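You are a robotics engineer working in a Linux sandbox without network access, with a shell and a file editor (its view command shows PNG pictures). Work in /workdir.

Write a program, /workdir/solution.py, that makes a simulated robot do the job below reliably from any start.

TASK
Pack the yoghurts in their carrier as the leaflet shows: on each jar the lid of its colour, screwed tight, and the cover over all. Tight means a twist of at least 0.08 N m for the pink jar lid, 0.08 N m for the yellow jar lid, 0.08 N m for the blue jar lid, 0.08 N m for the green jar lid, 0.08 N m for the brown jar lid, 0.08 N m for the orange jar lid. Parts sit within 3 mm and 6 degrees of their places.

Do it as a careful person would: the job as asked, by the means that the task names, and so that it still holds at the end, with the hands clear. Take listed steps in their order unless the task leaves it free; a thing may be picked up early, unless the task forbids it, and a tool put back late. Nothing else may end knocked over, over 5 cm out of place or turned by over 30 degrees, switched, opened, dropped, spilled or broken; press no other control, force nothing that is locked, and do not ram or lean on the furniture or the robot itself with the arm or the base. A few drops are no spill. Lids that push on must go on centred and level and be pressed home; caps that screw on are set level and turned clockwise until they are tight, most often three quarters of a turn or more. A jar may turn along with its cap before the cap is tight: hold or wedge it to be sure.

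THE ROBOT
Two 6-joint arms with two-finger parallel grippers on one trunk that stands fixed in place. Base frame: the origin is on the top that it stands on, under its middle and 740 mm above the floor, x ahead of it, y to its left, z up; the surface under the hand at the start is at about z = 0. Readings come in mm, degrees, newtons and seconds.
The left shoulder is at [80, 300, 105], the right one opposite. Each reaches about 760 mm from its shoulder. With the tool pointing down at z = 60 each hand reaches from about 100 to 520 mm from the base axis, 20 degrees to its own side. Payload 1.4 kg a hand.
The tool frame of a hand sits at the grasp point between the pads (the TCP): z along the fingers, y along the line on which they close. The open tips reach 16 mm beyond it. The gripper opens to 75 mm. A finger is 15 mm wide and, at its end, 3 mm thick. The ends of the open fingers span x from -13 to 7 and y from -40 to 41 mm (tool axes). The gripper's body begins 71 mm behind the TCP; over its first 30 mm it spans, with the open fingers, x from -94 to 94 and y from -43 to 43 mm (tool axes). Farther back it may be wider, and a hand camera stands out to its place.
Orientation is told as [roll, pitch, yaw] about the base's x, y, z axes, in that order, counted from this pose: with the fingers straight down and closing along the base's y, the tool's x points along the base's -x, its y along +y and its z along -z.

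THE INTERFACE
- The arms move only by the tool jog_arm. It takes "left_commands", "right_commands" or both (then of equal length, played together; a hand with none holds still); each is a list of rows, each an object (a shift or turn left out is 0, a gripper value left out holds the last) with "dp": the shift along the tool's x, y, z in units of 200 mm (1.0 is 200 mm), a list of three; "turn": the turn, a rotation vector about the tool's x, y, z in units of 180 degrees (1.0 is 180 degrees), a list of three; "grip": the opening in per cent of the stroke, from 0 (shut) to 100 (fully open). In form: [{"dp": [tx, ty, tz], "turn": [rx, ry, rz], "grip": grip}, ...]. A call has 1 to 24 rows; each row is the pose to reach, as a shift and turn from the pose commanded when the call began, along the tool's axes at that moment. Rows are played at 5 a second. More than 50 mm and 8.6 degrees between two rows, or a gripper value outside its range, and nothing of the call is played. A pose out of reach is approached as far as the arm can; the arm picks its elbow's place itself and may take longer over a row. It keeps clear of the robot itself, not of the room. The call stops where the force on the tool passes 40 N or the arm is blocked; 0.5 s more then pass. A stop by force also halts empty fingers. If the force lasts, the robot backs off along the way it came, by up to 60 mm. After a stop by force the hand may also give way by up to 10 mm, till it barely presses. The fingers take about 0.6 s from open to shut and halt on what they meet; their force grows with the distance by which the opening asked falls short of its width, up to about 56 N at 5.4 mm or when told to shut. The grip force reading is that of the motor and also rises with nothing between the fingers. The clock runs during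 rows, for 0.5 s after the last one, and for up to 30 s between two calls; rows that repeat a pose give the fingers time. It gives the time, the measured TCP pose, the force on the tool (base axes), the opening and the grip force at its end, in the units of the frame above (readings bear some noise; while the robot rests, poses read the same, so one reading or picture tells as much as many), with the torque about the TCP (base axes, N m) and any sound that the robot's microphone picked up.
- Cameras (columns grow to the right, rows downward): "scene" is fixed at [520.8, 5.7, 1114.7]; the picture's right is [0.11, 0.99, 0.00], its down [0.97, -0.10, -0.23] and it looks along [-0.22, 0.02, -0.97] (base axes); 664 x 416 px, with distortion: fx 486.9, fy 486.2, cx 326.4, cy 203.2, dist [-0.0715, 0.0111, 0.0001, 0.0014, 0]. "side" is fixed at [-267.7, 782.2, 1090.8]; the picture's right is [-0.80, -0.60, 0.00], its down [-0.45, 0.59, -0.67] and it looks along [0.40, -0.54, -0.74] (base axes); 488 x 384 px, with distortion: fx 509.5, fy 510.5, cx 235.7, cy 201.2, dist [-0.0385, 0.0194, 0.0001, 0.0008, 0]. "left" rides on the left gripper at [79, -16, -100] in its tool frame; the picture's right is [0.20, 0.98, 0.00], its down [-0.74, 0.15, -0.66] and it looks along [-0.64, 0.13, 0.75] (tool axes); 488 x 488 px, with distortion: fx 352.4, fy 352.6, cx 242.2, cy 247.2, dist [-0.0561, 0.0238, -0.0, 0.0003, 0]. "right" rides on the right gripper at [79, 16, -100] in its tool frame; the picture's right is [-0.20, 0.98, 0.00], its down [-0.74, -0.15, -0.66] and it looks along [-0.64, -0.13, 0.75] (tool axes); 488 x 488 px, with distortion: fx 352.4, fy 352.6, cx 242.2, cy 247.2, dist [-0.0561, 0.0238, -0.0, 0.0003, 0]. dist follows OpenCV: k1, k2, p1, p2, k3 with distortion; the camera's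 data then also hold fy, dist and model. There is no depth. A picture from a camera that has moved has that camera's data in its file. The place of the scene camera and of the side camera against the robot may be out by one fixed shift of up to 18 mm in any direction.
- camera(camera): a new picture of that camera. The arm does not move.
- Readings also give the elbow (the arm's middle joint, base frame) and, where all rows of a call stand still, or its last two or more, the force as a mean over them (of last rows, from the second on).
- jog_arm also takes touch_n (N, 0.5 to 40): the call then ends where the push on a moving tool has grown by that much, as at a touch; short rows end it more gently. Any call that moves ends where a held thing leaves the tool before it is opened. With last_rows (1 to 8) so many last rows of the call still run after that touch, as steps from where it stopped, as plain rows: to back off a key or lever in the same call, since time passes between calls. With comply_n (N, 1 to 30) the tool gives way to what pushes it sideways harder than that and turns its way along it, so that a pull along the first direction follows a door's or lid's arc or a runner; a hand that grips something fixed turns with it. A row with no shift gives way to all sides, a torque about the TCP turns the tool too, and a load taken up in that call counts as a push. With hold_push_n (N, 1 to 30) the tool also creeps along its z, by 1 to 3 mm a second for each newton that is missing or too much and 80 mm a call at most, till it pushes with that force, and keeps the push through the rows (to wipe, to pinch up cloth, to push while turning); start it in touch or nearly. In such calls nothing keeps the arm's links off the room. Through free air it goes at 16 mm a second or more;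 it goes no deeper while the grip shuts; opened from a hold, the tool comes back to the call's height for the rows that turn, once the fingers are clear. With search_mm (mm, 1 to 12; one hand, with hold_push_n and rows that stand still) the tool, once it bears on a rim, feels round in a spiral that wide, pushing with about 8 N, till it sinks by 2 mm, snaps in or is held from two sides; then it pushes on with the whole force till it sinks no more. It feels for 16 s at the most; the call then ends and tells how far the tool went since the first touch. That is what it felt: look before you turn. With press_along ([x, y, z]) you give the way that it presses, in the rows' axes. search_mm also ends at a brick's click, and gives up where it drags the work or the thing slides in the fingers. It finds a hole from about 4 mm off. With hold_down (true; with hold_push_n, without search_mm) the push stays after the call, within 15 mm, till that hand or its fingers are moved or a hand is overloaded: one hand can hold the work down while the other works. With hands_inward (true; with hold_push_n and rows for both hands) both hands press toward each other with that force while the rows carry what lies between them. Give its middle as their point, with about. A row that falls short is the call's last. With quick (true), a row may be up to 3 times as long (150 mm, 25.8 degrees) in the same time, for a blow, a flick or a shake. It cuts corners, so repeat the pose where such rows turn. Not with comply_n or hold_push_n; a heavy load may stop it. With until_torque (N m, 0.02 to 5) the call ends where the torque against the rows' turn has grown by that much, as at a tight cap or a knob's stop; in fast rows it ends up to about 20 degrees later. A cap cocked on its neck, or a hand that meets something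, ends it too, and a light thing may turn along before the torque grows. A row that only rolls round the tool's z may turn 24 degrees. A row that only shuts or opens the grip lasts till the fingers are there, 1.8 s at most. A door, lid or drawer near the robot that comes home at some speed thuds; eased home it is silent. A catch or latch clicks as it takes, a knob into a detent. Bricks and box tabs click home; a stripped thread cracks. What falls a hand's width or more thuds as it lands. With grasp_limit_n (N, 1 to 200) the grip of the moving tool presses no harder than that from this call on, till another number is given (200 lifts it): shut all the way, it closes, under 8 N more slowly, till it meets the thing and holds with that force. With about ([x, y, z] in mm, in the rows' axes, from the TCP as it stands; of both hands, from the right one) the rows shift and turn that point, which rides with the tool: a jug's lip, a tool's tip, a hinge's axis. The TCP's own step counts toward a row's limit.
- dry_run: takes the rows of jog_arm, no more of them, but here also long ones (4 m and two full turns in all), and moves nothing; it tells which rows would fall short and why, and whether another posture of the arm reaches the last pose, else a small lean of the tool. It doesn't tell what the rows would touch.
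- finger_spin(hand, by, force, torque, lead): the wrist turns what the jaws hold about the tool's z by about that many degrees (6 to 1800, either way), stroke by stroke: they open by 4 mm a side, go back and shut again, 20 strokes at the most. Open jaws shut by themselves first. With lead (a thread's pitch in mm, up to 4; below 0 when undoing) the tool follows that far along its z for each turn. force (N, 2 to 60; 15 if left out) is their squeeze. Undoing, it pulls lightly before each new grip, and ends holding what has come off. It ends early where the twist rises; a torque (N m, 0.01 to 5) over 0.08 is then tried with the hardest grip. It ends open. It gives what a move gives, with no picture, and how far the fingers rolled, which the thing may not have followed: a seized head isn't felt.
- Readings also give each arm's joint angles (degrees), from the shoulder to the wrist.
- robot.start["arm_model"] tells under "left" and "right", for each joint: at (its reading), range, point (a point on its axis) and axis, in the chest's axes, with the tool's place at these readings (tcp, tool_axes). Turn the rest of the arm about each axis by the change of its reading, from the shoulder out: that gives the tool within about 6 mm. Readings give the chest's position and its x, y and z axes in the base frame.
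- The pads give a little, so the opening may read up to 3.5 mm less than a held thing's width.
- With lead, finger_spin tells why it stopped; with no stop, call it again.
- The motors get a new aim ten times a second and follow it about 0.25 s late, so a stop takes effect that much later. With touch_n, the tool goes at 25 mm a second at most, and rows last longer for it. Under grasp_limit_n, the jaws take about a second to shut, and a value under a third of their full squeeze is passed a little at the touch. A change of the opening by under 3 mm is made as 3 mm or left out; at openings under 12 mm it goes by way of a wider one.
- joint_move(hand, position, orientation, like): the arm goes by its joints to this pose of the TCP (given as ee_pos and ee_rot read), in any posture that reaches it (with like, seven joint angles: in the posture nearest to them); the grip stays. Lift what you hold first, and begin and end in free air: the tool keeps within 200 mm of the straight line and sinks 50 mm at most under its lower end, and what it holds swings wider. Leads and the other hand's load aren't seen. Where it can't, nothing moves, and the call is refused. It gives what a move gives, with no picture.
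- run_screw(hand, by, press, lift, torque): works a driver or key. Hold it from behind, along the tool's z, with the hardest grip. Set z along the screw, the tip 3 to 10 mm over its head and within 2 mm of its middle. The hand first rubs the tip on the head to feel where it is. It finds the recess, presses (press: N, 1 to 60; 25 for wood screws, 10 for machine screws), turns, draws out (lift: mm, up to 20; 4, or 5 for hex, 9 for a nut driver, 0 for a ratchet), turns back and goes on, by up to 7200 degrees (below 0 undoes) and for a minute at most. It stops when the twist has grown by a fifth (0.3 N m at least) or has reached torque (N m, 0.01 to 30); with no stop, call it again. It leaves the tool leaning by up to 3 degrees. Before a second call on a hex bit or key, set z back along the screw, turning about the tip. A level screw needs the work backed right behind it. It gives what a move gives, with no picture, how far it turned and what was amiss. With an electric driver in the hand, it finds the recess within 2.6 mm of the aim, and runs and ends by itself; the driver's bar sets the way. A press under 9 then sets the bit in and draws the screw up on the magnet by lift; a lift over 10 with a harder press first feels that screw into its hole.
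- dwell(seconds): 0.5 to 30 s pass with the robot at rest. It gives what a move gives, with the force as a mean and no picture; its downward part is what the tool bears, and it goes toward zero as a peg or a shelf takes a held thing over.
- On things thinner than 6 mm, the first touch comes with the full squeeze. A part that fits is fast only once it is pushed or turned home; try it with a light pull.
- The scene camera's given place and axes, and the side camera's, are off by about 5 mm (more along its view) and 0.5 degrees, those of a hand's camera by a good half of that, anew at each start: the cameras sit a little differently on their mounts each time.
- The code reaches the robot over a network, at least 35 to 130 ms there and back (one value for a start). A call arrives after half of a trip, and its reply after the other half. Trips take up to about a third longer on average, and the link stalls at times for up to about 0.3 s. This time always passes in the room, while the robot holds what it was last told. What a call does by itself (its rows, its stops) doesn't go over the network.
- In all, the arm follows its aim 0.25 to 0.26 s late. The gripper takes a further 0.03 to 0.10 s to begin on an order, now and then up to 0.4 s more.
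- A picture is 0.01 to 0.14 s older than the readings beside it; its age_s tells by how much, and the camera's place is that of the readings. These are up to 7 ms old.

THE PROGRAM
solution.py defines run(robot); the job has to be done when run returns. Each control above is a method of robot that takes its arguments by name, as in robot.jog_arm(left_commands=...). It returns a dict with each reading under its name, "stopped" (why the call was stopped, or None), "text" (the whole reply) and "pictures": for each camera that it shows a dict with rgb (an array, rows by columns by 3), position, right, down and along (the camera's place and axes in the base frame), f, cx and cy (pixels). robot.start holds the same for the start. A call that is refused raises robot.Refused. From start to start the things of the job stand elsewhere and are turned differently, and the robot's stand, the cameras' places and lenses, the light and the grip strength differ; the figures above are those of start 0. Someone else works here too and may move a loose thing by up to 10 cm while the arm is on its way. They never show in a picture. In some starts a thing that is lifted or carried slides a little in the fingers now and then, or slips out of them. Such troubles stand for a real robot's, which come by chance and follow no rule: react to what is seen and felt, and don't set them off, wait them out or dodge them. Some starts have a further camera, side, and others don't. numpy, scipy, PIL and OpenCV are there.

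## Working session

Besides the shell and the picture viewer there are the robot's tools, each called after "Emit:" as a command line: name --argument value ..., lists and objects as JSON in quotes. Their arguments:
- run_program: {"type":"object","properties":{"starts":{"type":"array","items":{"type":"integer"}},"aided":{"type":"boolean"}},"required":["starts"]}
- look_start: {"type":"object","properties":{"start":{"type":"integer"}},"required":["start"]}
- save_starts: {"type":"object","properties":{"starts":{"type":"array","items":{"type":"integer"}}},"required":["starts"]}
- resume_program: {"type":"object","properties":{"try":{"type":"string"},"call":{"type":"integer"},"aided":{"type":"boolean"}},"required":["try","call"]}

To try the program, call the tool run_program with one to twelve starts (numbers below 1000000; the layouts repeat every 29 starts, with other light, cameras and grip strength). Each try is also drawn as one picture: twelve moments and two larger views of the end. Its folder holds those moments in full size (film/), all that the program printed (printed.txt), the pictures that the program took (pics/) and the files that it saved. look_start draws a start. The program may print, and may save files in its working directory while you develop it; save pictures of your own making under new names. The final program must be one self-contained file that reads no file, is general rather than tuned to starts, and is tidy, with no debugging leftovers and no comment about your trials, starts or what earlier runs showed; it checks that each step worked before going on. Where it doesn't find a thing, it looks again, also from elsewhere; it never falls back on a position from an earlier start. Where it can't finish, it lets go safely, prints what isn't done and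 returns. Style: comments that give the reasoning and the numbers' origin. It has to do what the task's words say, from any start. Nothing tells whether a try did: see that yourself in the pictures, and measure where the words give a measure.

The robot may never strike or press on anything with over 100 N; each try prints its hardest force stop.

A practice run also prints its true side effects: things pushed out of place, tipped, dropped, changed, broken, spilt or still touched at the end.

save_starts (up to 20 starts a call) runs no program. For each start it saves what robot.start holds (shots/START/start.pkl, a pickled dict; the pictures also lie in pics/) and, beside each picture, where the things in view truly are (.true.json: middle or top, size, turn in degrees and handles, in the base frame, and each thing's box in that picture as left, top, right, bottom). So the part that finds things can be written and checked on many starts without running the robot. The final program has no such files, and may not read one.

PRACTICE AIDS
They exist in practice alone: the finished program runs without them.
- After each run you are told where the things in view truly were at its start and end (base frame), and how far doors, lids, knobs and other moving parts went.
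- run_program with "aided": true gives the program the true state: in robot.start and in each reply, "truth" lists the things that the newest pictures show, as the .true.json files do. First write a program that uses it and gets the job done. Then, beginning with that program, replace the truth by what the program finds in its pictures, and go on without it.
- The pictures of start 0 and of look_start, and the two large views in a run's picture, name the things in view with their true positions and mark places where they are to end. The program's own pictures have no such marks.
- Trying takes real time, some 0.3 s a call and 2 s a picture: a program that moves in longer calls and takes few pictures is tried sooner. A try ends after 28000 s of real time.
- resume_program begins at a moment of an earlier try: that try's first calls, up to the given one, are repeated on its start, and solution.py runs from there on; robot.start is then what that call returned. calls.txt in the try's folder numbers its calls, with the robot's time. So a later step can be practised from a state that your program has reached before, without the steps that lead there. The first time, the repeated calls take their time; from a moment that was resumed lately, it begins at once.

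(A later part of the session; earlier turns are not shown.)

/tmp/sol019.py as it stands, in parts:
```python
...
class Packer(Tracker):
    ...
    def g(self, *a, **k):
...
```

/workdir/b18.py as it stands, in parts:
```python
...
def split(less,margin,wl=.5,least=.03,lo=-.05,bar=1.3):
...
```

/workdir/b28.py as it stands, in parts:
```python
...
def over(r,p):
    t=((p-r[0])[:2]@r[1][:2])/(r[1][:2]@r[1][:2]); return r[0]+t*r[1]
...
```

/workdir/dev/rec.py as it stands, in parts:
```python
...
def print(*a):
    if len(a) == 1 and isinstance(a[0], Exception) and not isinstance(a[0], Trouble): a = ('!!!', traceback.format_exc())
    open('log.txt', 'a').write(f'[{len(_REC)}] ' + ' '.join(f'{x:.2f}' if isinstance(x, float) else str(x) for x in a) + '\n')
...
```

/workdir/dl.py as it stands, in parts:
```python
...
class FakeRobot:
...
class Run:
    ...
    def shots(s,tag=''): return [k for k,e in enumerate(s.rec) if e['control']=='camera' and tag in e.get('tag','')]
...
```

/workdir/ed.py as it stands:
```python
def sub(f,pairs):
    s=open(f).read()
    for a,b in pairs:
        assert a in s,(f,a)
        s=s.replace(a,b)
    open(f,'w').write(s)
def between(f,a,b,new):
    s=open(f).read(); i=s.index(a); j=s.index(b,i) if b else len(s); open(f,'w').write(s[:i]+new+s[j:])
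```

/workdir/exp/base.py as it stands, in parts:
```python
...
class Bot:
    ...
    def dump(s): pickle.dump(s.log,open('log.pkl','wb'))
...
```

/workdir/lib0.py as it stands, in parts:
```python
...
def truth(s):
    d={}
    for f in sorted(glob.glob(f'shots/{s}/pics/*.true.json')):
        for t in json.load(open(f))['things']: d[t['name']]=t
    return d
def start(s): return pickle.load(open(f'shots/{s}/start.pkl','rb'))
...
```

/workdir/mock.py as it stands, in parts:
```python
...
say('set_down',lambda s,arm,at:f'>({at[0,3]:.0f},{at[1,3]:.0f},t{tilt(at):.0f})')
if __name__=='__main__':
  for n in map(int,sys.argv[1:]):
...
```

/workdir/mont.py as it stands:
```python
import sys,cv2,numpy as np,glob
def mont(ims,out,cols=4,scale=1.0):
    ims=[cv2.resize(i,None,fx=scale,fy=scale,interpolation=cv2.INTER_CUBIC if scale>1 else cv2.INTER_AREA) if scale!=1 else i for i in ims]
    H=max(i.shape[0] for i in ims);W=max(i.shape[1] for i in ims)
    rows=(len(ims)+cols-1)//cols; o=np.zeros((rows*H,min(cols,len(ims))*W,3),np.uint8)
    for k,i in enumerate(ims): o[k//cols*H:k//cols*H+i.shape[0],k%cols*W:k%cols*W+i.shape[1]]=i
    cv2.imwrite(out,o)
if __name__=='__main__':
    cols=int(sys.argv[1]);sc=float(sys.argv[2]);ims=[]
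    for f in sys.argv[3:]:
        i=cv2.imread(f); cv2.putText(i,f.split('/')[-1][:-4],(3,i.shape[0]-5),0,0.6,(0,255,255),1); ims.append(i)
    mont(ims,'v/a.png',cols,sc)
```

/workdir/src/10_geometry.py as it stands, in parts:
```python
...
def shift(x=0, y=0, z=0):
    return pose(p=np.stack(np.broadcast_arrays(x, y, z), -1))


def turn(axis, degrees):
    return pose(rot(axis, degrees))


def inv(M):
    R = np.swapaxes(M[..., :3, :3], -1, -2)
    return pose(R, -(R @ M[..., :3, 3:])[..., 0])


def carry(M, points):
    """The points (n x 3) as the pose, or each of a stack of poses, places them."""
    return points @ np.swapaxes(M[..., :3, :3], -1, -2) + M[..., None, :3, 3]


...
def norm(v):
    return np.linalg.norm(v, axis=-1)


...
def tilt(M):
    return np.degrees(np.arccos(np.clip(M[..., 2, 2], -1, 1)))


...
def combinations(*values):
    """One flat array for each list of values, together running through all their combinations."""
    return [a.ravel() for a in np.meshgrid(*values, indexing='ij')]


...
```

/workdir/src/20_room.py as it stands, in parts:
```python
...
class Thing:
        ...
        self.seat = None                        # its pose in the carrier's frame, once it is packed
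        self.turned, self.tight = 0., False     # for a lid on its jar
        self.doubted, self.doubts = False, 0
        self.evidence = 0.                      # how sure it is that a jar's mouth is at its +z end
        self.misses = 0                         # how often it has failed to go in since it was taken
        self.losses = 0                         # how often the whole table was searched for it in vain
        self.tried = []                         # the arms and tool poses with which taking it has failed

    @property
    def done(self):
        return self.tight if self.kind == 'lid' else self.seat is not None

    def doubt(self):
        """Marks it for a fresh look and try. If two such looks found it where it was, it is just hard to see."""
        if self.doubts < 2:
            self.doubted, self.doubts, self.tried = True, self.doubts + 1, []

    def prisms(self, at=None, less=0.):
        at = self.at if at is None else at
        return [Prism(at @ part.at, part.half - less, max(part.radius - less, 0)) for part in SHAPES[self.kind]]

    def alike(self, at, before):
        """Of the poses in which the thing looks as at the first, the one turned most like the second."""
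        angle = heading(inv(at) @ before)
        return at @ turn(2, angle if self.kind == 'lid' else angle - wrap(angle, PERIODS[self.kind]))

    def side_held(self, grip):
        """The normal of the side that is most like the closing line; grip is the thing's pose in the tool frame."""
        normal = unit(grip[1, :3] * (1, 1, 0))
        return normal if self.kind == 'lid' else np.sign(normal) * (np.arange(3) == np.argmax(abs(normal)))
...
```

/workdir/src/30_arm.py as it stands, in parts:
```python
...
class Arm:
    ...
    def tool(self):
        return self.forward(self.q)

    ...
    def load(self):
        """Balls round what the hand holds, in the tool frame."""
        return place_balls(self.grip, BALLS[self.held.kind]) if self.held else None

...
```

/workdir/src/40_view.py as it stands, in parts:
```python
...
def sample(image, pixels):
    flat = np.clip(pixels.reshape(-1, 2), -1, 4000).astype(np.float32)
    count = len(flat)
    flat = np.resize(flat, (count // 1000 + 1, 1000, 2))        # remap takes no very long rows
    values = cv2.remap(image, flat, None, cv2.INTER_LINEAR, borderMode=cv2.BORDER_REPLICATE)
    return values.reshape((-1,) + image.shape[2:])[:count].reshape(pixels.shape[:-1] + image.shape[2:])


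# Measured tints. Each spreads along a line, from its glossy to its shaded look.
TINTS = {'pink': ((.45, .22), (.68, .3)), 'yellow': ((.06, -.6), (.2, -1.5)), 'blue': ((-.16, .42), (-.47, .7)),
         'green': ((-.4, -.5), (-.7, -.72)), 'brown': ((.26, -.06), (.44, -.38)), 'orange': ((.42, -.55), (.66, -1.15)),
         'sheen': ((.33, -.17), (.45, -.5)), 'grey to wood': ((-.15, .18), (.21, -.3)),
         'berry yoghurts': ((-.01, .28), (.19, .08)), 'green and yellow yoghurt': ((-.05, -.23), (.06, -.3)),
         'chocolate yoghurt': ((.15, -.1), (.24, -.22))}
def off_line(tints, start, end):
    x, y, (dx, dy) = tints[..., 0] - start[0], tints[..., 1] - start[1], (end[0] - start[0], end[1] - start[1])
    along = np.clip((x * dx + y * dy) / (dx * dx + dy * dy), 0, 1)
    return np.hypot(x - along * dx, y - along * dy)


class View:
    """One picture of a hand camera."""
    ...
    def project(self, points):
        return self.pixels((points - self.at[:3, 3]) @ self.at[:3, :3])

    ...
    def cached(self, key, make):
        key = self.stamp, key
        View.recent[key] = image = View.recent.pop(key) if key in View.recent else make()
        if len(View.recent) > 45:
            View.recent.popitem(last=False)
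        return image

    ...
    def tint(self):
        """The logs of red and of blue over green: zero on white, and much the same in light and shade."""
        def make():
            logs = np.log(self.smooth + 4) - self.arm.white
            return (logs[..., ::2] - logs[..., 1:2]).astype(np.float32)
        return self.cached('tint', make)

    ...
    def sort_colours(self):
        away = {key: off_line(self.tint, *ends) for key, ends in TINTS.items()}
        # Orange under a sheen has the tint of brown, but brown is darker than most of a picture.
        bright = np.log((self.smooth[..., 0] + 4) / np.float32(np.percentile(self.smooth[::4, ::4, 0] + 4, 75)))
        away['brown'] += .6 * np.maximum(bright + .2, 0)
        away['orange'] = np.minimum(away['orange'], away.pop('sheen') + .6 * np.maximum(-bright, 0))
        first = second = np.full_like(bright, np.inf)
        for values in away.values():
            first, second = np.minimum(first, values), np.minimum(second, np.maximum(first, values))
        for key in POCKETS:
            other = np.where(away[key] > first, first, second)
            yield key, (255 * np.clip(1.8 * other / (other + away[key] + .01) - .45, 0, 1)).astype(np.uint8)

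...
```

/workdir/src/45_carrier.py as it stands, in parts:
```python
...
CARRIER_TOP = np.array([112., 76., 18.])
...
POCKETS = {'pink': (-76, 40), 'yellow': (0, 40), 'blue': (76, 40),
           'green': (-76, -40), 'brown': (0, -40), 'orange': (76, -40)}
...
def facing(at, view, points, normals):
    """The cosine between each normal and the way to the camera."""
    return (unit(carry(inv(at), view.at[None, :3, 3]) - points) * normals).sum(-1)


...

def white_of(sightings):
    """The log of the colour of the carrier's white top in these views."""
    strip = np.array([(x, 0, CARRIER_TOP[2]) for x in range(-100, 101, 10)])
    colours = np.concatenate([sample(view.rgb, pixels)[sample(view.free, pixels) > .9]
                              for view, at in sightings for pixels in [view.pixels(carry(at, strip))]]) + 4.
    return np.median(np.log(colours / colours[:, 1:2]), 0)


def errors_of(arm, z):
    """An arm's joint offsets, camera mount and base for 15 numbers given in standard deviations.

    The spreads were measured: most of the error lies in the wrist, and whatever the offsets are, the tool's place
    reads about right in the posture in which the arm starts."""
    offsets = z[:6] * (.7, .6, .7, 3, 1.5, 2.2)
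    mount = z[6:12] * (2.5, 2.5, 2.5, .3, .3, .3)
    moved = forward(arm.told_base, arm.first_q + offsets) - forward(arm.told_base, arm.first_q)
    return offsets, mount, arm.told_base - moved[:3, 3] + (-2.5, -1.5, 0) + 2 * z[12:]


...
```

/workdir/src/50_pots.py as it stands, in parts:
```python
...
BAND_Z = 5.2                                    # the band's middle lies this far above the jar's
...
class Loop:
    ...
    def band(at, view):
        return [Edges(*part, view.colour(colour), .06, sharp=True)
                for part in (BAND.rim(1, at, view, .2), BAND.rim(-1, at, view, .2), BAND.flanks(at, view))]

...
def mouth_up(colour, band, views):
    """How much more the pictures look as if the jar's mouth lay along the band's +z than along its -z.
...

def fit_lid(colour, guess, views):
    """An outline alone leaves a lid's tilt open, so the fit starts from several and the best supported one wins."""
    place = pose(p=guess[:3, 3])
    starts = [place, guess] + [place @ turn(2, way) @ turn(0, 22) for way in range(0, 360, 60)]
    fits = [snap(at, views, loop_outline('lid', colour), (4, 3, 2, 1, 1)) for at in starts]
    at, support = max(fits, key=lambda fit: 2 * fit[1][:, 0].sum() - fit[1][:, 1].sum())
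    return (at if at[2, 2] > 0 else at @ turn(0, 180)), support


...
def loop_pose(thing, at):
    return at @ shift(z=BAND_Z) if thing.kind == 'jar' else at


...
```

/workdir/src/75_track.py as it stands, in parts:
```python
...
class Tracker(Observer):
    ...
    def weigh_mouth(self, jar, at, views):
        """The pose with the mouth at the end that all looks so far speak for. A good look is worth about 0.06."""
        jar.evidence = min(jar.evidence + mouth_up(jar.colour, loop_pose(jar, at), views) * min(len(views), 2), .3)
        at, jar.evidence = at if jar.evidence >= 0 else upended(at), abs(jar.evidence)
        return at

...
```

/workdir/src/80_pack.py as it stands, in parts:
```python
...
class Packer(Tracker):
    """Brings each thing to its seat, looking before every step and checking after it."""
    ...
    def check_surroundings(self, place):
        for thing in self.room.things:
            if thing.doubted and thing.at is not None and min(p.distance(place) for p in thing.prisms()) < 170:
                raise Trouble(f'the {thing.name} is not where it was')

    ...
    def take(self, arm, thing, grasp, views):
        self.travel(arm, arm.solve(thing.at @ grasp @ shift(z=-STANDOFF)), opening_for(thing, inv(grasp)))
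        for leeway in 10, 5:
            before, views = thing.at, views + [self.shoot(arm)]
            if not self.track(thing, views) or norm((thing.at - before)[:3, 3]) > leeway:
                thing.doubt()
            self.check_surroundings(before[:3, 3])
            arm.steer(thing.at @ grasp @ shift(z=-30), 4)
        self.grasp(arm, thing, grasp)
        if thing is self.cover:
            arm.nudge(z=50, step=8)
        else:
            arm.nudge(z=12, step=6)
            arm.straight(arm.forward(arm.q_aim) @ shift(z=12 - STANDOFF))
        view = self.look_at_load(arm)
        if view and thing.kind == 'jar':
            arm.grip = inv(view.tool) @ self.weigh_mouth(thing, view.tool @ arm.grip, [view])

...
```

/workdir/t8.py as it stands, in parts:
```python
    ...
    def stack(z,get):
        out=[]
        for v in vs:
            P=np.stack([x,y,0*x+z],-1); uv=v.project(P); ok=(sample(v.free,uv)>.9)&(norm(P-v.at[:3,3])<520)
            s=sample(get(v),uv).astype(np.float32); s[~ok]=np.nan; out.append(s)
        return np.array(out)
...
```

```bash
cd /workdir; cat > mkjars.py <<'E'
"""collects (picture, jar pose) samples from hooked runs"""
from dl import *
out=[]
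for d in sys.argv[2:]:
    r=Run(d); ks=r.shots(); n=0
    for k in ks:
        tag=r.rec[k]['tag']
        if k+1>=len(r.rec) or not any(w in tag for w in ('/take','/locate','look_at_work')): continue
        p=r.at(k); v=p.view; st=r.rec[k+1]['state']
        for c,j in p.jars.items():
            held=st['arms'][v.arm.name]['held']==j.name
            at=v.tool@st['arms'][v.arm.name]['grip'] if held else st['things'][j.name][0]
            if at is None or st['things'][j.name][1] is not None or st['things'][j.name][2]: continue
            T=p.truth.get(f'{c} yoghurt jar')
            if T is None or norm(at[:3,3]-T['centre'])>12 or abs(tilt(at)-T['tilt'])>15: continue
            px=v.project(at[None,:3,3]+BAND_Z*at[:3,2]); dist=norm(at[:3,3]-v.at[:3,3])
            if sample(v.free,px)[0]<.9 or dist>330: continue
            if not held and tilt(at)<30 and n%3: n+=1; continue
            n+=1
            q=r.rec[k]['pics'][v.arm.name]; a=v.arm
            out.append(dict(run=d[-12:],k=k,colour=c,at=at,held=held,pic=q,side=a.name,cal=(a.offsets,a.mount,a.base,a.white),opening=v.opening,T=T,tag=tag))
    print(d,len(out),flush=True); del r
pickle.dump(out,open(sys.argv[1],'wb'))
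E
(python3 mkjars.py /tmp/j1.pkl runs/024_* > /tmp/j1.log 2>&1 &) ; python3 mkjars.py /tmp/j2.pkl runs/022_*; sleep 5; cat /tmp/j1.log; ls -la /tmp/j?.pkl
```

```text
runs/022_start42 136
runs/022_start46 168
runs/022_start47 220
runs/022_start49 271
runs/022_start50 299
runs/022_start51 356
runs/022_start52 394
runs/022_start53 431
runs/022_start55 477
runs/022_start65 515
runs/024_start100 99
runs/024_start101 138
runs/024_start106 183
runs/024_start109 243
runs/024_start115 283
runs/024_start89 328
runs/024_start90 357
runs/024_start91 415
runs/024_start92 455
runs/024_start98 497
-rw-r--r-- 1 agent agent 162071033 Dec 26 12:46 /tmp/j1.pkl
-rw-r--r-- 1 agent agent 153278392 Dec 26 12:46 /tmp/j2.pkl
```

```bash
cd /workdir; cat > jl.py <<'E'
from dl import *
P=Packer(FakeRobot(pickle.load(open('/workdir/shots/0/start.pkl','rb'))))
def samples(): return pickle.load(open('/tmp/j1.pkl','rb'))+pickle.load(open('/tmp/j2.pkl','rb'))
def view_of(s,gain=None,white=None):
    a=P.arms[s['side']=='right']; a.offsets,a.mount,a.base,a.white=s['cal']
    rgb=cv2.imdecode(s['pic']['rgb'],1)
    if gain is not None:
        rgb=np.clip(rgb*np.float32(gain),0,255).astype(np.uint8); g=np.log(np.ones(3)*gain); a.white=a.white+g-g[1]
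    v=View(a,dict(s['pic'],rgb=rgb)); v.opening=s['opening']; v.k=s['k']; return v
E
cat > x15.py <<'E'
from jl import *
S=samples(); acc={c:[] for c in POCKETS}
u,w=np.meshgrid(np.arange(-24,24,.25)+.125,np.arange(10,-10,-.25)-.125)
grid=np.stack([np.full_like(u,25.),u,w],-1)
for s in S:
    v=view_of(s); band=s['at']@shift(z=BAND_Z)
    if norm(band[:3,3]-v.at[:3,3])>190: continue
    for q in range(4):
        f=band@turn(2,90*q); cs=facing(f,v,np.array([25.,0,0]),np.array([1.,0,0]))[0]
        px=v.project(carry(f,grid.reshape(-1,3))).reshape(grid.shape[:2]+(2,))
        if cs>.8 and sample(v.free,px).mean()>.98: acc[s['colour']].append(sample(v.rgb,px))
ims=[]
for c,l in acc.items():
    print(c,len(l)); ims+=[np.mean(l,0).astype(np.uint8)[...,::-1]]+[x[...,::-1] for x in l[::max(1,len(l)//7)][:7]]
mont([np.ascontiguousarray(i) for i in ims],'m251.png',8); pickle.dump(acc,open('/tmp/faces.pkl','wb'))
E
python3 x15.py
```

```text
pink 14
yellow 21
blue 9
green 25
brown 7
orange 26
```

View /workdir/m251.png

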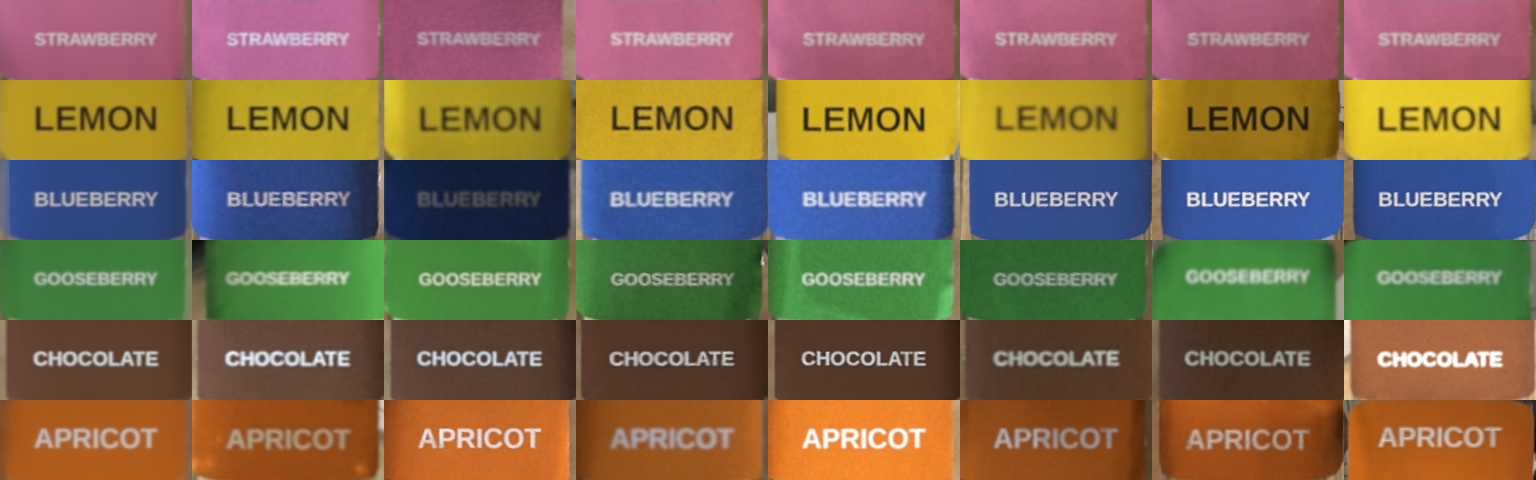

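```bash
cd /workdir; cat > x16.py <<'E'
from jl import *
print(cv2.__version__)
FLAVOURS = {'pink': 'STRAWBERRY', 'yellow': 'LEMON', 'blue': 'BLUEBERRY', 'green': 'GOOSEBERRY', 'brown': 'CHOCOLATE', 'orange': 'APRICOT'}
def printed(word,th=15,blur=1.2):
    page = np.zeros((300, 1200), np.uint8)
    cv2.putText(page, word, (20, 200), cv2.FONT_HERSHEY_SIMPLEX, 4, 255, th)
    x, y, width, height = cv2.boundingRect(page)
    ink = cv2.resize(page[y:y + height, x:x + width], (124, round(124 * height / width)), interpolation=cv2.INTER_AREA)
    return cv2.GaussianBlur(np.pad(ink, 3).astype(np.float32), (0, 0), blur)
if __name__=='__main__':
    acc=pickle.load(open('/tmp/faces.pkl','rb')); ims=[]
    for c,l in acc.items():
        m=np.mean(l,0).astype(np.float32).mean(2)*(-1 if c=='yellow' else 1)
        for th in 6,10,15,20:
            t=printed(FLAVOURS[c],th); print(c,th,t.shape,[f'{cv2.matchTemplate(m,np.ascontiguousarray(x),cv2.TM_CCOEFF_NORMED).max():.2f}' for x in (t,t[::-1,::-1])])
            im=np.zeros((40,140,3),np.uint8); im[:t.shape[0],:t.shape[1]]=t[...,None]; ims.append(im)
    mont(ims,'m252.png',4)
E
python3 x16.py
```

```text
4.12.0
pink 6 (20, 130) ['0.79', '0.50']
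pink 10 (21, 130) ['0.81', '0.53']
pink 15 (22, 130) ['0.83', '0.58']
pink 20 (22, 130) ['0.85', '0.62']
yellow 6 (35, 130) ['0.46', '0.20']
yellow 10 (36, 130) ['0.56', '0.23']
yellow 15 (37, 130) ['0.69', '0.28']
yellow 20 (38, 130) ['0.71', '0.30']
blue 6 (22, 130) ['0.70', '0.42']
blue 10 (23, 130) ['0.72', '0.42']
blue 15 (24, 130) ['0.75', '0.47']
blue 20 (24, 130) ['0.81', '0.52']
green 6 (20, 130) ['0.72', '0.50']
green 10 (21, 130) ['0.72', '0.53']
green 15 (21, 130) ['0.84', '0.65']
green 20 (22, 130) ['0.84', '0.66']
brown 6 (22, 130) ['0.74', '0.40']
brown 10 (23, 130) ['0.74', '0.41']
brown 15 (24, 130) ['0.76', '0.46']
brown 20 (24, 130) ['0.81', '0.52']
orange 6 (28, 130) ['0.72', '0.33']
orange 10 (29, 130) ['0.77', '0.37']
orange 15 (30, 130) ['0.85', '0.43']
orange 20 (31, 130) ['0.84', '0.46']
```

View /workdir/m252.png

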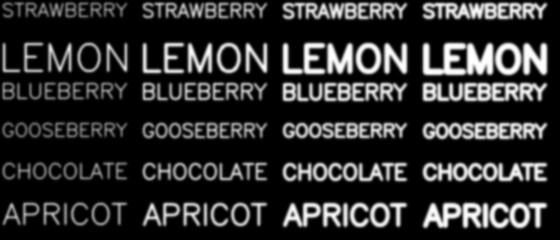

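```bash
cd /workdir; cat > x17.py <<'E'
from x16 import *
T={c:printed(w,18,1.2)*(-1 if c=='yellow' else 1) for c,w in FLAVOURS.items()}
u,w=np.meshgrid(np.arange(-20,20.1,.25),np.arange(7,-7.1,-.25))
grid=np.stack([np.full_like(u,25.),u,w],-1)
def read(c,band,v):
    out=[]
    for q in range(4):
        f=band@turn(2,90*q); cs=facing(f,v,np.array([25.,0,0]),np.array([1.,0,0]))[0]
        if cs<.3: continue
        px=v.project(carry(f,grid.reshape(-1,3))).reshape(grid.shape[:2]+(2,))
        face=sample(v.rgb.astype(np.float32).mean(2),px)
        a,b=[cv2.matchTemplate(np.ascontiguousarray(x),T[c],cv2.TM_CCOEFF_NORMED).max() for x in (face,face[::-1,::-1])]
        out.append((a,b,cs,sample(v.free,px).mean()))
    return out
S=samples(); R=[]
for i,s in enumerate(S):
    band=s['at']@shift(z=BAND_Z); e=dict(i=i,c=s['colour'],held=s['held'],tilt=tilt(band))
    for g in 1,1.7:
        v=view_of(s,g); e['d']=norm(band[:3,3]-v.at[:3,3]); e[g]=(mouth_up(s['colour'],band,[v]),read(s['colour'],band,v))
    R.append(e)
pickle.dump(R,open('/tmp/r17.pkl','wb'))
E
time python3 x17.py; cat > x18.py <<'E'
import pickle,numpy as np
np.set_printoptions(precision=2,suppress=True,linewidth=200)
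R=pickle.load(open('/tmp/r17.pkl','rb'))
for g in 1,1.7:
  print('gain',g)
  for lo,hi in (0,150),(150,200),(200,260),(260,340):
    E=[e for e in R if lo<=e['d']<hi]
    old=np.array([e[g][0] for e in E]); new=np.array([sum((a-b)*(max(a,b)>.5) for a,b,cs,f in e[g][1]) for e in E])
    print(lo,hi,len(E),'old',np.percentile(old,[0,1,5,25,50]).round(3),(old<0).sum(),'new',np.percentile(new,[0,1,5,25,50,75]),(new<-.03).sum())
  for c in 'pink yellow blue green brown orange'.split():
    E=[e for e in R if e['c']==c and e['d']<260]
    old=np.array([e[g][0] for e in E]); new=np.array([sum((a-b)*(max(a,b)>.5) for a,b,cs,f in e[g][1]) for e in E])
    print(c,len(E),'old',np.percentile(old,[0,1,5,25,50]).round(3),(old<0).sum(),'new',np.percentile(new,[0,1,5,25,50,75]),(new<-.03).sum())
E
python3 x18.py
```

```text
4.12.0
gain 1
0 150 474 old [-0.05 -0.02  0.    0.03  0.06] 18 new [0.   0.   0.   0.22 0.3  0.38] 0
150 200 202 old [-0.05 -0.04 -0.02  0.01  0.04] 28 new [-0.01  0.    0.    0.18  0.28  0.39] 0
200 260 241 old [-0.09 -0.05 -0.02  0.03  0.06] 36 new [-0.05  0.    0.    0.15  0.21  0.37] 1
260 340 95 old [-0.16 -0.16 -0.05 -0.04  0.03] 35 new [-0.05 -0.    0.    0.08  0.13  0.16] 1
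pink 247 old [-0.02  0.01  0.01  0.04  0.07] 1 new [-0.01  0.    0.    0.13  0.2   0.23] 0
yellow 133 old [-0.06 -0.05 -0.02  0.02  0.06] 20 new [0.   0.   0.36 0.39 0.4  0.42] 0
blue 89 old [-0.03  0.01  0.03  0.06  0.07] 1 new [0.   0.12 0.23 0.31 0.32 0.33] 0
green 141 old [-0.03 -0.03 -0.02  0.02  0.04] 14 new [-0.05  0.    0.09  0.14  0.18  0.21] 1
brown 143 old [-0.09 -0.01 -0.    0.01  0.05] 12 new [0.   0.   0.   0.24 0.28 0.3 ] 0
orange 164 old [-0.05 -0.05 -0.02  0.01  0.05] 34 new [0.   0.   0.   0.38 0.41 0.42] 0
gain 1.7
0 150 474 old [-0.08 -0.06 -0.04  0.    0.03] 116 new [0.   0.   0.   0.19 0.27 0.36] 0
150 200 202 old [-0.1  -0.09 -0.06 -0.01  0.02] 60 new [0.   0.   0.   0.15 0.25 0.37] 0
200 260 241 old [-0.11 -0.1  -0.08  0.    0.03] 57 new [-0.05  0.    0.    0.1   0.15  0.32] 1
260 340 95 old [-0.16 -0.13 -0.07 -0.05  0.  ] 47 new [-0.01 -0.    0.    0.04  0.11  0.16] 0
pink 247 old [-0.04 -0.04 -0.01  0.01  0.03] 41 new [0.   0.   0.   0.08 0.12 0.18] 0
yellow 133 old [-0.11 -0.09 -0.07 -0.01  0.02] 47 new [0.   0.   0.33 0.37 0.39 0.42] 0
blue 89 old [-0.02 -0.    0.    0.04  0.05] 2 new [0.   0.   0.18 0.27 0.3  0.32] 0
green 141 old [-0.08 -0.06 -0.04 -0.01  0.01] 46 new [-0.05  0.    0.07  0.13  0.16  0.19] 1
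brown 143 old [-0.09 -0.02 -0.    0.02  0.04] 8 new [0.   0.   0.   0.22 0.26 0.29] 0
orange 164 old [-0.11 -0.1  -0.08 -0.04 -0.01] 89 new [0.   0.   0.   0.35 0.38 0.41] 0
real	3m22.653s
user	3m21.747s
sys	0m0.663s
```

```bash
cd /workdir; grep -n "evidence\|weigh_mouth\|mouth_up\|YOGHURT_TINTS\|\.rgb\|\.smooth" src/*.py; cat src/60_plan.py; cat src/00_head.py
```

```text
src/20_room.py:125:        self.evidence = 0.                      # how sure it is that a jar's mouth is at its +z end
src/40_view.py:42:        self.rgb = picture['rgb']
src/40_view.py:90:        mask = np.zeros(self.rgb.shape[:2], np.uint8)
src/40_view.py:109:        return self.cached('smooth', lambda: cv2.GaussianBlur(self.rgb.astype(np.float32), (0, 0), .7))
src/40_view.py:114:        return self.cached('lightness', lambda: np.log(self.smooth.min(2) + 20))
src/40_view.py:120:            logs = np.log(self.smooth + 4) - self.arm.white
src/40_view.py:130:        logs = self.cached('logs', lambda: np.log(self.smooth + 10))
src/40_view.py:137:        bright = np.log((self.smooth[..., 0] + 4) / np.float32(np.percentile(self.smooth[::4, ::4, 0] + 4, 75)))
src/40_view.py:210:        rgb = sample(view.smooth, across)
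src/45_carrier.py:87:    colours = np.concatenate([sample(view.rgb, pixels)[sample(view.free, pixels) > .9]
src/50_pots.py:184:YOGHURT_TINTS = {'pink': (.18, .06), 'yellow': (.05, -.27), 'blue': (.04, .15),
src/50_pots.py:188:def mouth_up(colour, band, views):
src/50_pots.py:194:    evidence = 0
src/50_pots.py:199:        unlike = np.minimum(norm(tints - YOGHURT_TINTS[colour]), .2)
src/50_pots.py:201:        evidence -= end * np.average(unlike, weights=counts + 1e-6) * sharpness(view, band[:3, 3])
src/50_pots.py:202:    return evidence / len(views)
src/75_track.py:188:    def weigh_mouth(self, jar, at, views):
src/75_track.py:190:        jar.evidence = min(jar.evidence + mouth_up(jar.colour, loop_pose(jar, at), views) * min(len(views), 2), .3)
src/75_track.py:191:        at, jar.evidence = at if jar.evidence >= 0 else upended(at), abs(jar.evidence)
src/75_track.py:202:                thing.evidence = .1 * (tilt(at) < 65)
src/75_track.py:203:            at = self.weigh_mouth(thing, upended(at) if along <= -.85 else at, views)
src/80_pack.py:114:            arm.grip = inv(view.tool) @ self.weigh_mouth(thing, view.tool @ arm.grip, [view])
src/80_pack.py:371:                thing.at[2, 3], thing.doubted, thing.evidence = min(thing.at[2, 3], 60), True, 0.


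# ---------------------------------------------------------------- choosing grasps and regrasps

STANDOFF = 55.                                  # a hand comes and goes along its fingers, from and to this far back
LID_TIGHT, LID_LOOSE = 32.5, 37.                # the height of a lid's middle over its jar's, as measured
JAR_SEAT = POCKET_FLOOR + JAR_HALF[2]
REGRASP = 2.                                    # what setting a thing down and taking it anew costs
MAKESHIFT = REGRASP + 2.                        # and so with a grasp that is askew or shallow


def by_the_tips(pitch, depth):
    """Tool poses, pitched about the closing line, that have the origin between the pads and the tips' lowest
    corner so far below it."""
    angle = np.radians(pitch)
    return turn(1, pitch) @ pose(DOWN) @ shift(-1.5, 0, (depth - 5.5 * abs(np.sin(angle))) / np.cos(angle) - 16)


class Grasps:
    """The ways to hold a kind of thing: tool poses in its frame, each of which may be turned by its period."""

    def __init__(self, poses, costs, opening, force):
        self.poses, self.costs, self.opening, self.force = poses, costs, opening, force


def jar_grasps():
    """By two flat sides, at any pitch. High up the fingers clear the carrier; near the middle the weight twists
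    least. The camera should see the band from the side."""
    pitch, height = combinations(np.arange(-135, 136, 15), (16, 4))
    poses = shift(z=height) @ turn(1, pitch) @ pose(DOWN)
    sideways = abs(unit(carry(poses, np.array([[79., 0, -100]]))[:, 0] - BAND_Z * UP)[:, 0])
    costs = 1.5 * crowding(sideways, .55) + np.sin(np.radians(pitch)) ** 2 * (.6 + height / 50)
    return Grasps(poses, costs, 68., 45.)


def lid_grasps():
    pitch = np.arange(-60, 41, 10)
    return Grasps(by_the_tips(pitch, 5.5), (pitch / 45) ** 2, 66., 15.)


def cover_grasps():
    """Across the bar or along it, pitched no more than leaves the camera and the fingers over the cover's top."""
    pitch, yaw = combinations(np.arange(-42, 31, 6), (0, 90))
    return Grasps(COVER_BAR.at @ turn(2, yaw) @ by_the_tips(pitch, 7.5), (pitch / 45) ** 2 + yaw / 200, 75., 30.)


def makeshift_jar_grasps():
    """Askew to its sides, over its corners, anywhere along it or by the tips only: the pads' friction holds it."""
    roll, skew, pitch, height, back = combinations(np.arange(-30, 46, 15), np.arange(-24, 25, 12),
                                                   np.arange(-150, 151, 15), (16, 4, -10, -22), (0, 9))
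    poses = shift(z=height) @ turn(2, roll) @ turn(0, skew) @ turn(1, pitch) @ pose(DOWN) @ shift(z=-back)
    play = gaps(place_balls(poses, hand_balls(1, FULL_OPENING)), SHAPES['jar']).min(1)
    costs = (2 * crowding(play, 12) + (skew / 24) ** 2 + .5 * abs(np.sin(np.radians(2 * roll))) +
             (height / 30) ** 2 + back / 12)
    return Grasps(poses[play > 4], costs[play > 4], FULL_OPENING, 30.)


def makeshift_lid_grasps():
    """In finer steps, and askew by less than the 18 degrees of its diagonal, over which it would flip."""
    yaw, skew, pitch = combinations((0, 7.5), np.arange(-12, 13, 6), np.arange(-70, 71, 5))
    poses = turn(2, yaw) @ turn(0, skew) @ by_the_tips(pitch, 5.5)
    return Grasps(poses, (pitch / 50) ** 2 + (skew / 12) ** 2, 66., 15.)


GRASPS = {'jar': jar_grasps(), 'lid': lid_grasps(), 'cover': cover_grasps()}
MAKESHIFTS = {'jar': makeshift_jar_grasps(), 'lid': makeshift_lid_grasps(), 'cover': GRASPS['cover']}


def opening_for(thing, grip):
    return (GRASPS if thing.askew(grip) < 5 else MAKESHIFTS)[thing.kind].opening


def seat_of(thing):
    """Where a thing belongs, in the carrier's frame."""
    if thing.kind == 'cover':
        return shift(z=LEDGE + COVER_HALF[2])
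    return shift(*POCKETS[thing.colour], JAR_SEAT + (LID_TIGHT if thing.kind == 'lid' else 0))


def variants(thing, places, grasps):
    """Tool poses by place, grasp and turn of the thing."""
    turns = turn(2, np.arange(0, 360, PERIODS[thing.kind]))
    return places[:, None, None] @ (turns @ grasps[:, None])


# How high over its seat each kind is lined up: a centimetre over the carrier, the jar's mouth or the lids.
HOVER = {'jar': 41., 'lid': 22., 'cover': 68.}
BACKING_OUT = (0, 0), (0, 25), (0, STANDOFF)


def way_costs(room, arm, thing, tools, stations, opening):
    """How awkward each tool pose is, with the stations (so far up and back) on the way to it; inf if it won't do."""
    flat = tools.reshape(-1, 4, 4)
    costs, alive = np.zeros(len(flat)), np.flatnonzero(flat[:, 2, 2] < -.45)
    for up, back in stations:
        q = arm.solve(shift(z=up) @ flat[alive] @ shift(z=-back))
        gap = room.clearance(arm, q, opening, ignore=[thing], grasping=True)
        costs[alive] = np.maximum(costs[alive], 3 * crowding(gap, 14) + 1.5 * crowding(arm.slack(q), 9))
        alive = alive[gap > 1.5]
    result = np.full(len(flat), np.inf)
    result[alive] = costs[alive]
    return result.reshape(tools.shape[:-2])


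def stroke_steps(costs):
    """For each turn of a lid's grasp, by how many further steps it can be turned clockwise."""
    ahead = np.array([np.roll(costs, k, -1) < 2 for k in range(1, 13)])
    return np.cumprod(ahead, 0).sum(0)


def seat_costs(room, arm, thing, seat, grasps):
    """Costs by grasp and turn of packing a thing. A lid must be turned by a sixth at least before it is let go,
    and fingers that slant a lot hold too little of it."""
    tools = variants(thing, seat[None], grasps)[0]
    hover = HOVER[thing.kind]
    costs = way_costs(room, arm, thing, tools, (*BACKING_OUT, (hover / 2, 0), (hover + 4, 0)),
                      62. if thing.kind == 'jar' else GRASPS[thing.kind].opening)
    if thing.kind == 'lid':
        steps = stroke_steps(way_costs(room, arm, thing, tools, BACKING_OUT, GRASPS['lid'].opening))
        costs += np.where(steps >= 4, 2 * crowding(steps, 10), np.inf)
        costs += 3 * (np.maximum(180 - tilt(tools) - 38, 0) / 12) ** 2
    return costs


def free_places(room, thing):
    """Poses in which the thing could rest on the board or the table, at a number of well spread spots."""
    spots = np.array(combinations(np.arange(165., 520, 12.5), np.arange(-380., 381, 12.5), [0.])).T
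    spots = spots[np.all([norm((spots - arm.base)[:, :2]) > 190 for arm in room.arms], 0)]
    spots[:, 2], to_rim = room.floor_under(spots)
    others = room.fixtures() + [prism for other in room.things if other is not thing and other.at is not None
                                for prism in other.prisms()]
    radius = {'jar': 46, 'lid': 26, 'cover': 75}[thing.kind]
    space = np.min([prism.distance(spots + 8 * UP) for prism in others], 0) - radius
    good = (space > 15) & (to_rim > radius) & ((spots[:, 2] > 0) | (thing.kind != 'cover'))
    spots, worth, chosen = spots[good], np.minimum(space[good], 70), []
    while len(chosen) < 22 and worth.max(initial=0) > 0:
        chosen.append(spots[np.argmax(worth)])
        worth[norm(spots - chosen[-1]) < 55] = 0
    if thing.kind == 'jar':
        rests = np.r_[shift(z=JAR_HALF[2]) @ turn(2, np.arange(0, 90, 18)),
                      shift(z=JAR_HALF[0]) @ turn(2, np.arange(0, 360, 24)) @ turn(1, 90),
                      shift(z=JAR_HALF[2]) @ turn(2, [0, 45]) @ turn(1, 180)]
    else:
        rests = shift(z=[LID_HALF]) if thing.kind == 'lid' else shift(z=COVER_HALF[2]) @ turn(2, np.arange(0, 180, 15))
    places = (pose(p=np.reshape(chosen, (-1, 1, 3))) @ rests).reshape(-1, 4, 4)
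    return places[gaps(place_balls(places, BALLS[thing.kind]), others).min(1, initial=AMPLE) > 12]


class Plan:
    """The cheapest way for a thing to its seat, by up to two stops on the table. A jar that lies or leans has to be
    stood up in steps, and what one arm can take only the other may be able to pack.

    Without a seat, the thing only has to get away from a place. After a setback, chance shuffles the costs."""

    def __init__(self, room, thing, seat, setbacks=0, away_from=(0, 0, 1000)):
        self.room, self.thing, self.seat, self.away_from = room, thing, seat, away_from
        self.grasps = GRASPS[thing.kind]
        self.random, self.doubt = np.random.default_rng(setbacks), min(.6 * setbacks, 3)
        self.places = self.values = self.by_stop = None
        self.direct = np.full((len(room.arms), len(self.grasps.poses)), np.inf)
        if seat is not None:
            self.direct = np.array([seat_costs(room, arm, thing, seat, self.grasps.poses).min(-1) for arm in room.arms])

    def costs(self, arm, places, grasps, opening):
        return way_costs(self.room, arm, self.thing, variants(self.thing, places, grasps), BACKING_OUT, opening)

    def shuffled(self, costs):
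        return costs + self.doubt * self.random.random(costs.shape)

    def weigh_stops(self):
        """What remains to be paid after each possible stop, and for each arm and grasp by way of the best one."""
        if self.places is None:
            self.places = free_places(self.room, self.thing)
            costs = np.array([self.costs(arm, self.places, self.grasps.poses, self.grasps.opening).min(-1)
                              for arm in self.room.arms])
            onward = self.direct
            for _ in range(2):
                if self.seat is None:
                    onward = 8 * crowding(norm(self.places[:, :3, 3] - self.away_from), 300)[:, None]
                    self.values = (costs + onward).min((0, 2))
                else:
                    self.values = (costs + (onward + self.grasps.costs)[:, None]).min((0, 2)) + REGRASP
                self.values += 2 * REGRASP * (tilt(self.places) > 135)      # on its head only for want of a choice
                self.by_stop = (costs + self.values[:, None]).min(1, initial=np.inf)
                onward = np.minimum(self.direct, self.by_stop)

    def stop_costs(self, arm, grip):
        """Costs by stop and turn for a thing in this grip. A stop that leads nowhere still beats none."""
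        self.weigh_stops()
        costs = self.costs(arm, self.places, inv(grip)[None], opening_for(self.thing, grip))[:, 0]
        return costs + np.minimum(self.values, 50)[:, None]

    def costs_here(self, grasps):
        """Costs by arm, grasp and turn of taking the thing where it lies. What is like a failed try costs more."""
        arms, tools = self.room.arms, variants(self.thing, self.thing.at[None], grasps.poses)[0]
        costs = np.array([way_costs(self.room, arm, self.thing, tools, BACKING_OUT, grasps.opening) for arm in arms])
        for arm, tool in self.thing.tried:
            unlike = ((tools - tool)[..., :3, :] / [.6, .6, .6, 30]) ** 2
            costs[arms.index(arm)] += 1.5 * np.exp(-unlike.sum((-1, -2)))
        return costs + grasps.costs[:, None]

    def cheapest(self, costs, grasps):
        """The few cheapest choices: cost, arm and grasp."""
        costs = self.shuffled(costs)
        order = np.unravel_index(np.argsort(costs, None)[:min(np.isfinite(costs).sum(), 15)], costs.shape)
        period = PERIODS[self.thing.kind]
        return [(costs[k, grasp, turned], self.room.arms[k], turn(2, period * turned) @ grasps.poses[grasp])
                for k, grasp, turned in zip(*order)]

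    def pick(self):
        """The arm and its grasp, or None."""
        here = self.costs_here(self.grasps)
        total = here + self.direct[..., None]
        if total.min() > here.min() + REGRASP + .5:
            self.weigh_stops()
            total = here + np.minimum(self.direct, self.by_stop)[..., None]
        choices = self.cheapest(total, self.grasps)
        if total.min() + self.doubt > MAKESHIFT + 1:
            makeshifts = MAKESHIFTS[self.thing.kind]
            choices += [(cost + MAKESHIFT - REGRASP + self.best_stop(arm, inv(grasp))[0], arm, grasp)
                        for cost, arm, grasp in self.cheapest(self.costs_here(makeshifts), makeshifts)]
        for cost, arm, grasp in sorted(choices, key=lambda choice: choice[0]):
            if np.isfinite(cost) and (norm(self.thing.at[:2, 3] - arm.base[:2]) > 260 or arm.would_go(
                    self.thing.at @ grasp @ shift(z=[-STANDOFF, -25, 3]), opening_for(self.thing, inv(grasp)))):
                return arm, grasp
        return None

    def best_stop(self, arm, grip):
        """The cost and the pose of the best stop for a thing in this grip. If it is so askew, or has swung so far in
        the fingers, that it can't be set down flat anywhere, it is set on an edge, from which it settles."""
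        square = self.thing.squared(grip)
        swung = pose(p=square[:3, 3]) @ turn(1, [12, -12, 24, -24]) @ pose(square[:3, :3])
        for flat in grip, square, *swung:
            costs, off = self.shuffled(self.stop_costs(arm, flat)), norm(untwist(inv(flat) @ grip)[3:])
            if np.isfinite(costs).any() and off < 31:
                stop, turned = np.unravel_index(np.argmin(costs), costs.shape)
                at = self.places[stop] @ turn(2, PERIODS[self.thing.kind] * turned) @ inv(flat) @ grip
                edge = SHAPES[self.thing.kind][0].half[0] * np.sin(np.radians(off))
                return costs.min() + off / 4, shift(z=edge) @ at
        return np.inf, None

    def place(self, arm, may_pack=True):
        """Whether the held thing goes to its seat, and the pose that it is to get, which is None if there is none."""
        cost, at = np.inf, None
        if may_pack and self.seat is not None:
            costs = self.shuffled(seat_costs(self.room, arm, self.thing, self.seat, inv(arm.grip)[None])[0])
            cost, at = costs.min(), self.seat @ turn(2, PERIODS[self.thing.kind] * np.argmin(costs))
        if cost > REGRASP + .5 + self.doubt:
            stop_cost, stop = self.best_stop(arm, arm.grip)
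            if stop_cost <= cost:
                return False, stop
        return True, at
"""Packs six yoghurt jars into their carrier as the leaflet shows, screws each one's lid on and puts the cover over all.

The arms are soft and truly stand some millimetres and degrees off their readings, and the fixed cameras are too
coarse for pockets with a millimetre of play. So the program goes by the hand cameras alone:

1. It calibrates both arms on the carrier, and looks the table over for the jars, the lids and the cover.
2. For each thing it plans a grasp from which the thing can be packed, if need be by way of stops on the table.
3. It looks again just before it grasps, sees how the thing sits in the fingers, and lines it up with its seat from
   a picture that shows both.
4. It checks each step by the opening, the height reached, the torque or a picture. After a setback it backs off,
   looks for whatever is in doubt, and plans anew.
"""
```

```bash
cd /workdir; cp -r src src_026; cat ed.py; cat > e1.py <<'E'
from ed import *
sub('src/40_view.py',[
('''    @property
    def smooth(self):
        return self.cached('smooth', lambda: cv2.GaussianBlur(self.rgb.astype(np.float32), (0, 0), .7))
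''','''    @property
    def glaring(self):
        """1 for each colour of a pixel that the camera has cut off at its limit."""
        return self.cached('glaring', lambda: np.clip((without_grain(self.rgb) - 243) / 7, 0, 1))

    @property
    def smooth(self):
        """The picture without the camera's cast. A colour that is cut off is not taken for the weakest of the three,
        or white would look coloured."""
        def make():
            rgb = without_grain(self.rgb) / np.exp(self.arm.white, dtype=np.float32)
            return np.maximum(rgb, np.minimum((rgb + 255 * self.glaring).min(2), rgb.max(2))[..., None])
        return self.cached('smooth', make)
'''),
('''            logs = np.log(self.smooth + 4) - self.arm.white
            return (logs[..., ::2] - logs[..., 1:2]).astype(np.float32)
''','''            logs = np.log(self.smooth + 4)
            return logs[..., ::2] - logs[..., 1:2]
'''),
('''        away = {key: off_line(self.tint, *ends) for key, ends in TINTS.items()}
''','''        away = {key: off_line(self.tint, *ends) for key, ends in TINTS.items()}
        # A colour that is cut off may truly be stronger: orange, for one, looks yellow without all of its red.
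        lacking = self.glaring[..., ::2] - self.glaring[..., 1:2]
        cut = lacking.any(2)
        for key, more in itertools.product(POCKETS, (.12, .25)):
            tints = self.tint[cut] + more * lacking[cut]
            away[key][cut] = np.minimum(away[key][cut], off_line(tints, *TINTS[key]) + .2 * more)
'''),
('''# Measured tints.''','''def without_grain(rgb):
    return cv2.GaussianBlur(rgb.astype(np.float32), (0, 0), .7)


# Measured tints.'''),
])
between('src/45_carrier.py','def white_of','def errors_of','''def white_of(sightings):
    """The log of the colour of the white carrier in these views. Its top may glare, but its pockets lie in shade."""
    points = np.array(combinations(np.arange(-104, 105, 8), np.arange(-68, 69, 8), CARRIER_TOP[2:])).T
    colours = np.concatenate([sample(view.rgb, pixels)[sample(view.free, pixels) > .9]
                              for view, at in sightings for pixels in [view.pixels(carry(at, points))]]) + 1.
    strongest = colours.max(1)
    colours = colours[strongest <= max(245, np.percentile(strongest, 5))]
    colours = colours[colours[:, 1] >= np.median(colours[:, 1])]
    return np.median(np.log(colours / colours[:, 1:2]), 0)


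''')
between('src/50_pots.py','YOGHURT_TINTS = ','def fit_lid','''def printed(word):
    """A word as a label has it: bold and 31 mm wide, at 4 pixels to the mm."""
    page = cv2.putText(np.zeros((300, 1200), np.uint8), word, (20, 200), cv2.FONT_HERSHEY_SIMPLEX, 4, 255, 18)
    x, y, width, height = cv2.boundingRect(page)
    ink = cv2.resize(page[y:y + height, x:x + width], (124, 124 * height // width), interpolation=cv2.INTER_AREA)
    return cv2.GaussianBlur(np.pad(ink, 3).astype(np.float32), (0, 0), 1.2)


# What each of a band's four faces says: in white, and on yellow in black.
WORDS = {'pink': printed('STRAWBERRY'), 'yellow': -printed('LEMON'), 'blue': printed('BLUEBERRY'),
         'green': printed('GOOSEBERRY'), 'brown': printed('CHOCOLATE'), 'orange': printed('APRICOT')}


def mouth_up(colour, band, views):
    """How much better the label's word matches if the jar's mouth lies along the band's +z than along its -z.

    A legible word matches by 0.6 to 0.85, and by 0.1 to 0.4 less when it is turned over."""
    across, up = np.meshgrid(np.arange(-80, 81) / 4, np.arange(28, -29, -1) / 4)
    points, evidence = np.stack([np.zeros_like(up), across, up], -1), 0
    for view, face in itertools.product(views, band @ turn(2, np.arange(0, 360, 90)) @ shift(25)):
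        if facing(face, view, np.zeros(3), np.array([1, 0, 0]))[0] > .3:
            label = sample(view.rgb.astype(np.float32), view.project(carry(face, points))).mean(2)
            upright, turned = (cv2.matchTemplate(image, WORDS[colour], cv2.TM_CCOEFF_NORMED).max()
                               for image in (label, cv2.flip(label, -1)))
            evidence += (upright - turned) * (max(upright, turned) > .5)
    return evidence


''')
sub('src/75_track.py',[
('''        """The pose with the mouth at the end that all looks so far speak for. A good look is worth about 0.06."""
        jar.evidence = min(jar.evidence + mouth_up(jar.colour, loop_pose(jar, at), views) * min(len(views), 2), .3)
''','''        """The pose with the mouth at the end that the looks so far speak for. A close look can outweigh them all."""
        jar.evidence = min(jar.evidence + mouth_up(jar.colour, loop_pose(jar, at), views), .18)
'''),
('''.1 * (tilt(at) < 65)''','''.06 * (tilt(at) < 65)'''),
])
sub('src/80_pack.py',[
('''            self.check_surroundings(before[:3, 3])
''','''            if thing.kind == 'jar':
                thing.at = self.weigh_mouth(thing, thing.at, views[-1:])
                thing.doubted |= tilt(inv(before) @ thing.at) > 90
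            self.check_surroundings(before[:3, 3])
''')])
E
python3 e1.py; grep -n "def carry" -A4 src/10_geometry.py; grep -n "def doubt" -A8 src/20_room.py; grep -n "def combinations" -A4 src/10_geometry.py
```

```text
def sub(f,pairs):
    s=open(f).read()
    for a,b in pairs:
        assert a in s,(f,a)
        s=s.replace(a,b)
    open(f,'w').write(s)
def between(f,a,b,new):
    s=open(f).read(); i=s.index(a); j=s.index(b,i) if b else len(s); open(f,'w').write(s[:i]+new+s[j:])
48:def carry(M, points):
49-    """The points (n x 3) as the pose, or each of a stack of poses, places them."""
50-    return points @ np.swapaxes(M[..., :3, :3], -1, -2) + M[..., None, :3, 3]
51-
52-
134:    def doubt(self):
135-        """Marks it for a fresh look and try. If two such looks found it where it was, it is just hard to see."""
136-        if self.doubts < 2:
137-            self.doubted, self.doubts, self.tried = True, self.doubts + 1, []
138-
139-    def prisms(self, at=None, less=0.):
140-        at = self.at if at is None else at
141-        return [Prism(at @ part.at, part.half - less, max(part.radius - less, 0)) for part in SHAPES[self.kind]]
142-
86:def combinations(*values):
87-    """One flat array for each list of values, together running through all their combinations."""
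88-    return [a.ravel() for a in np.meshgrid(*values, indexing='ij')]
89-
90-
```

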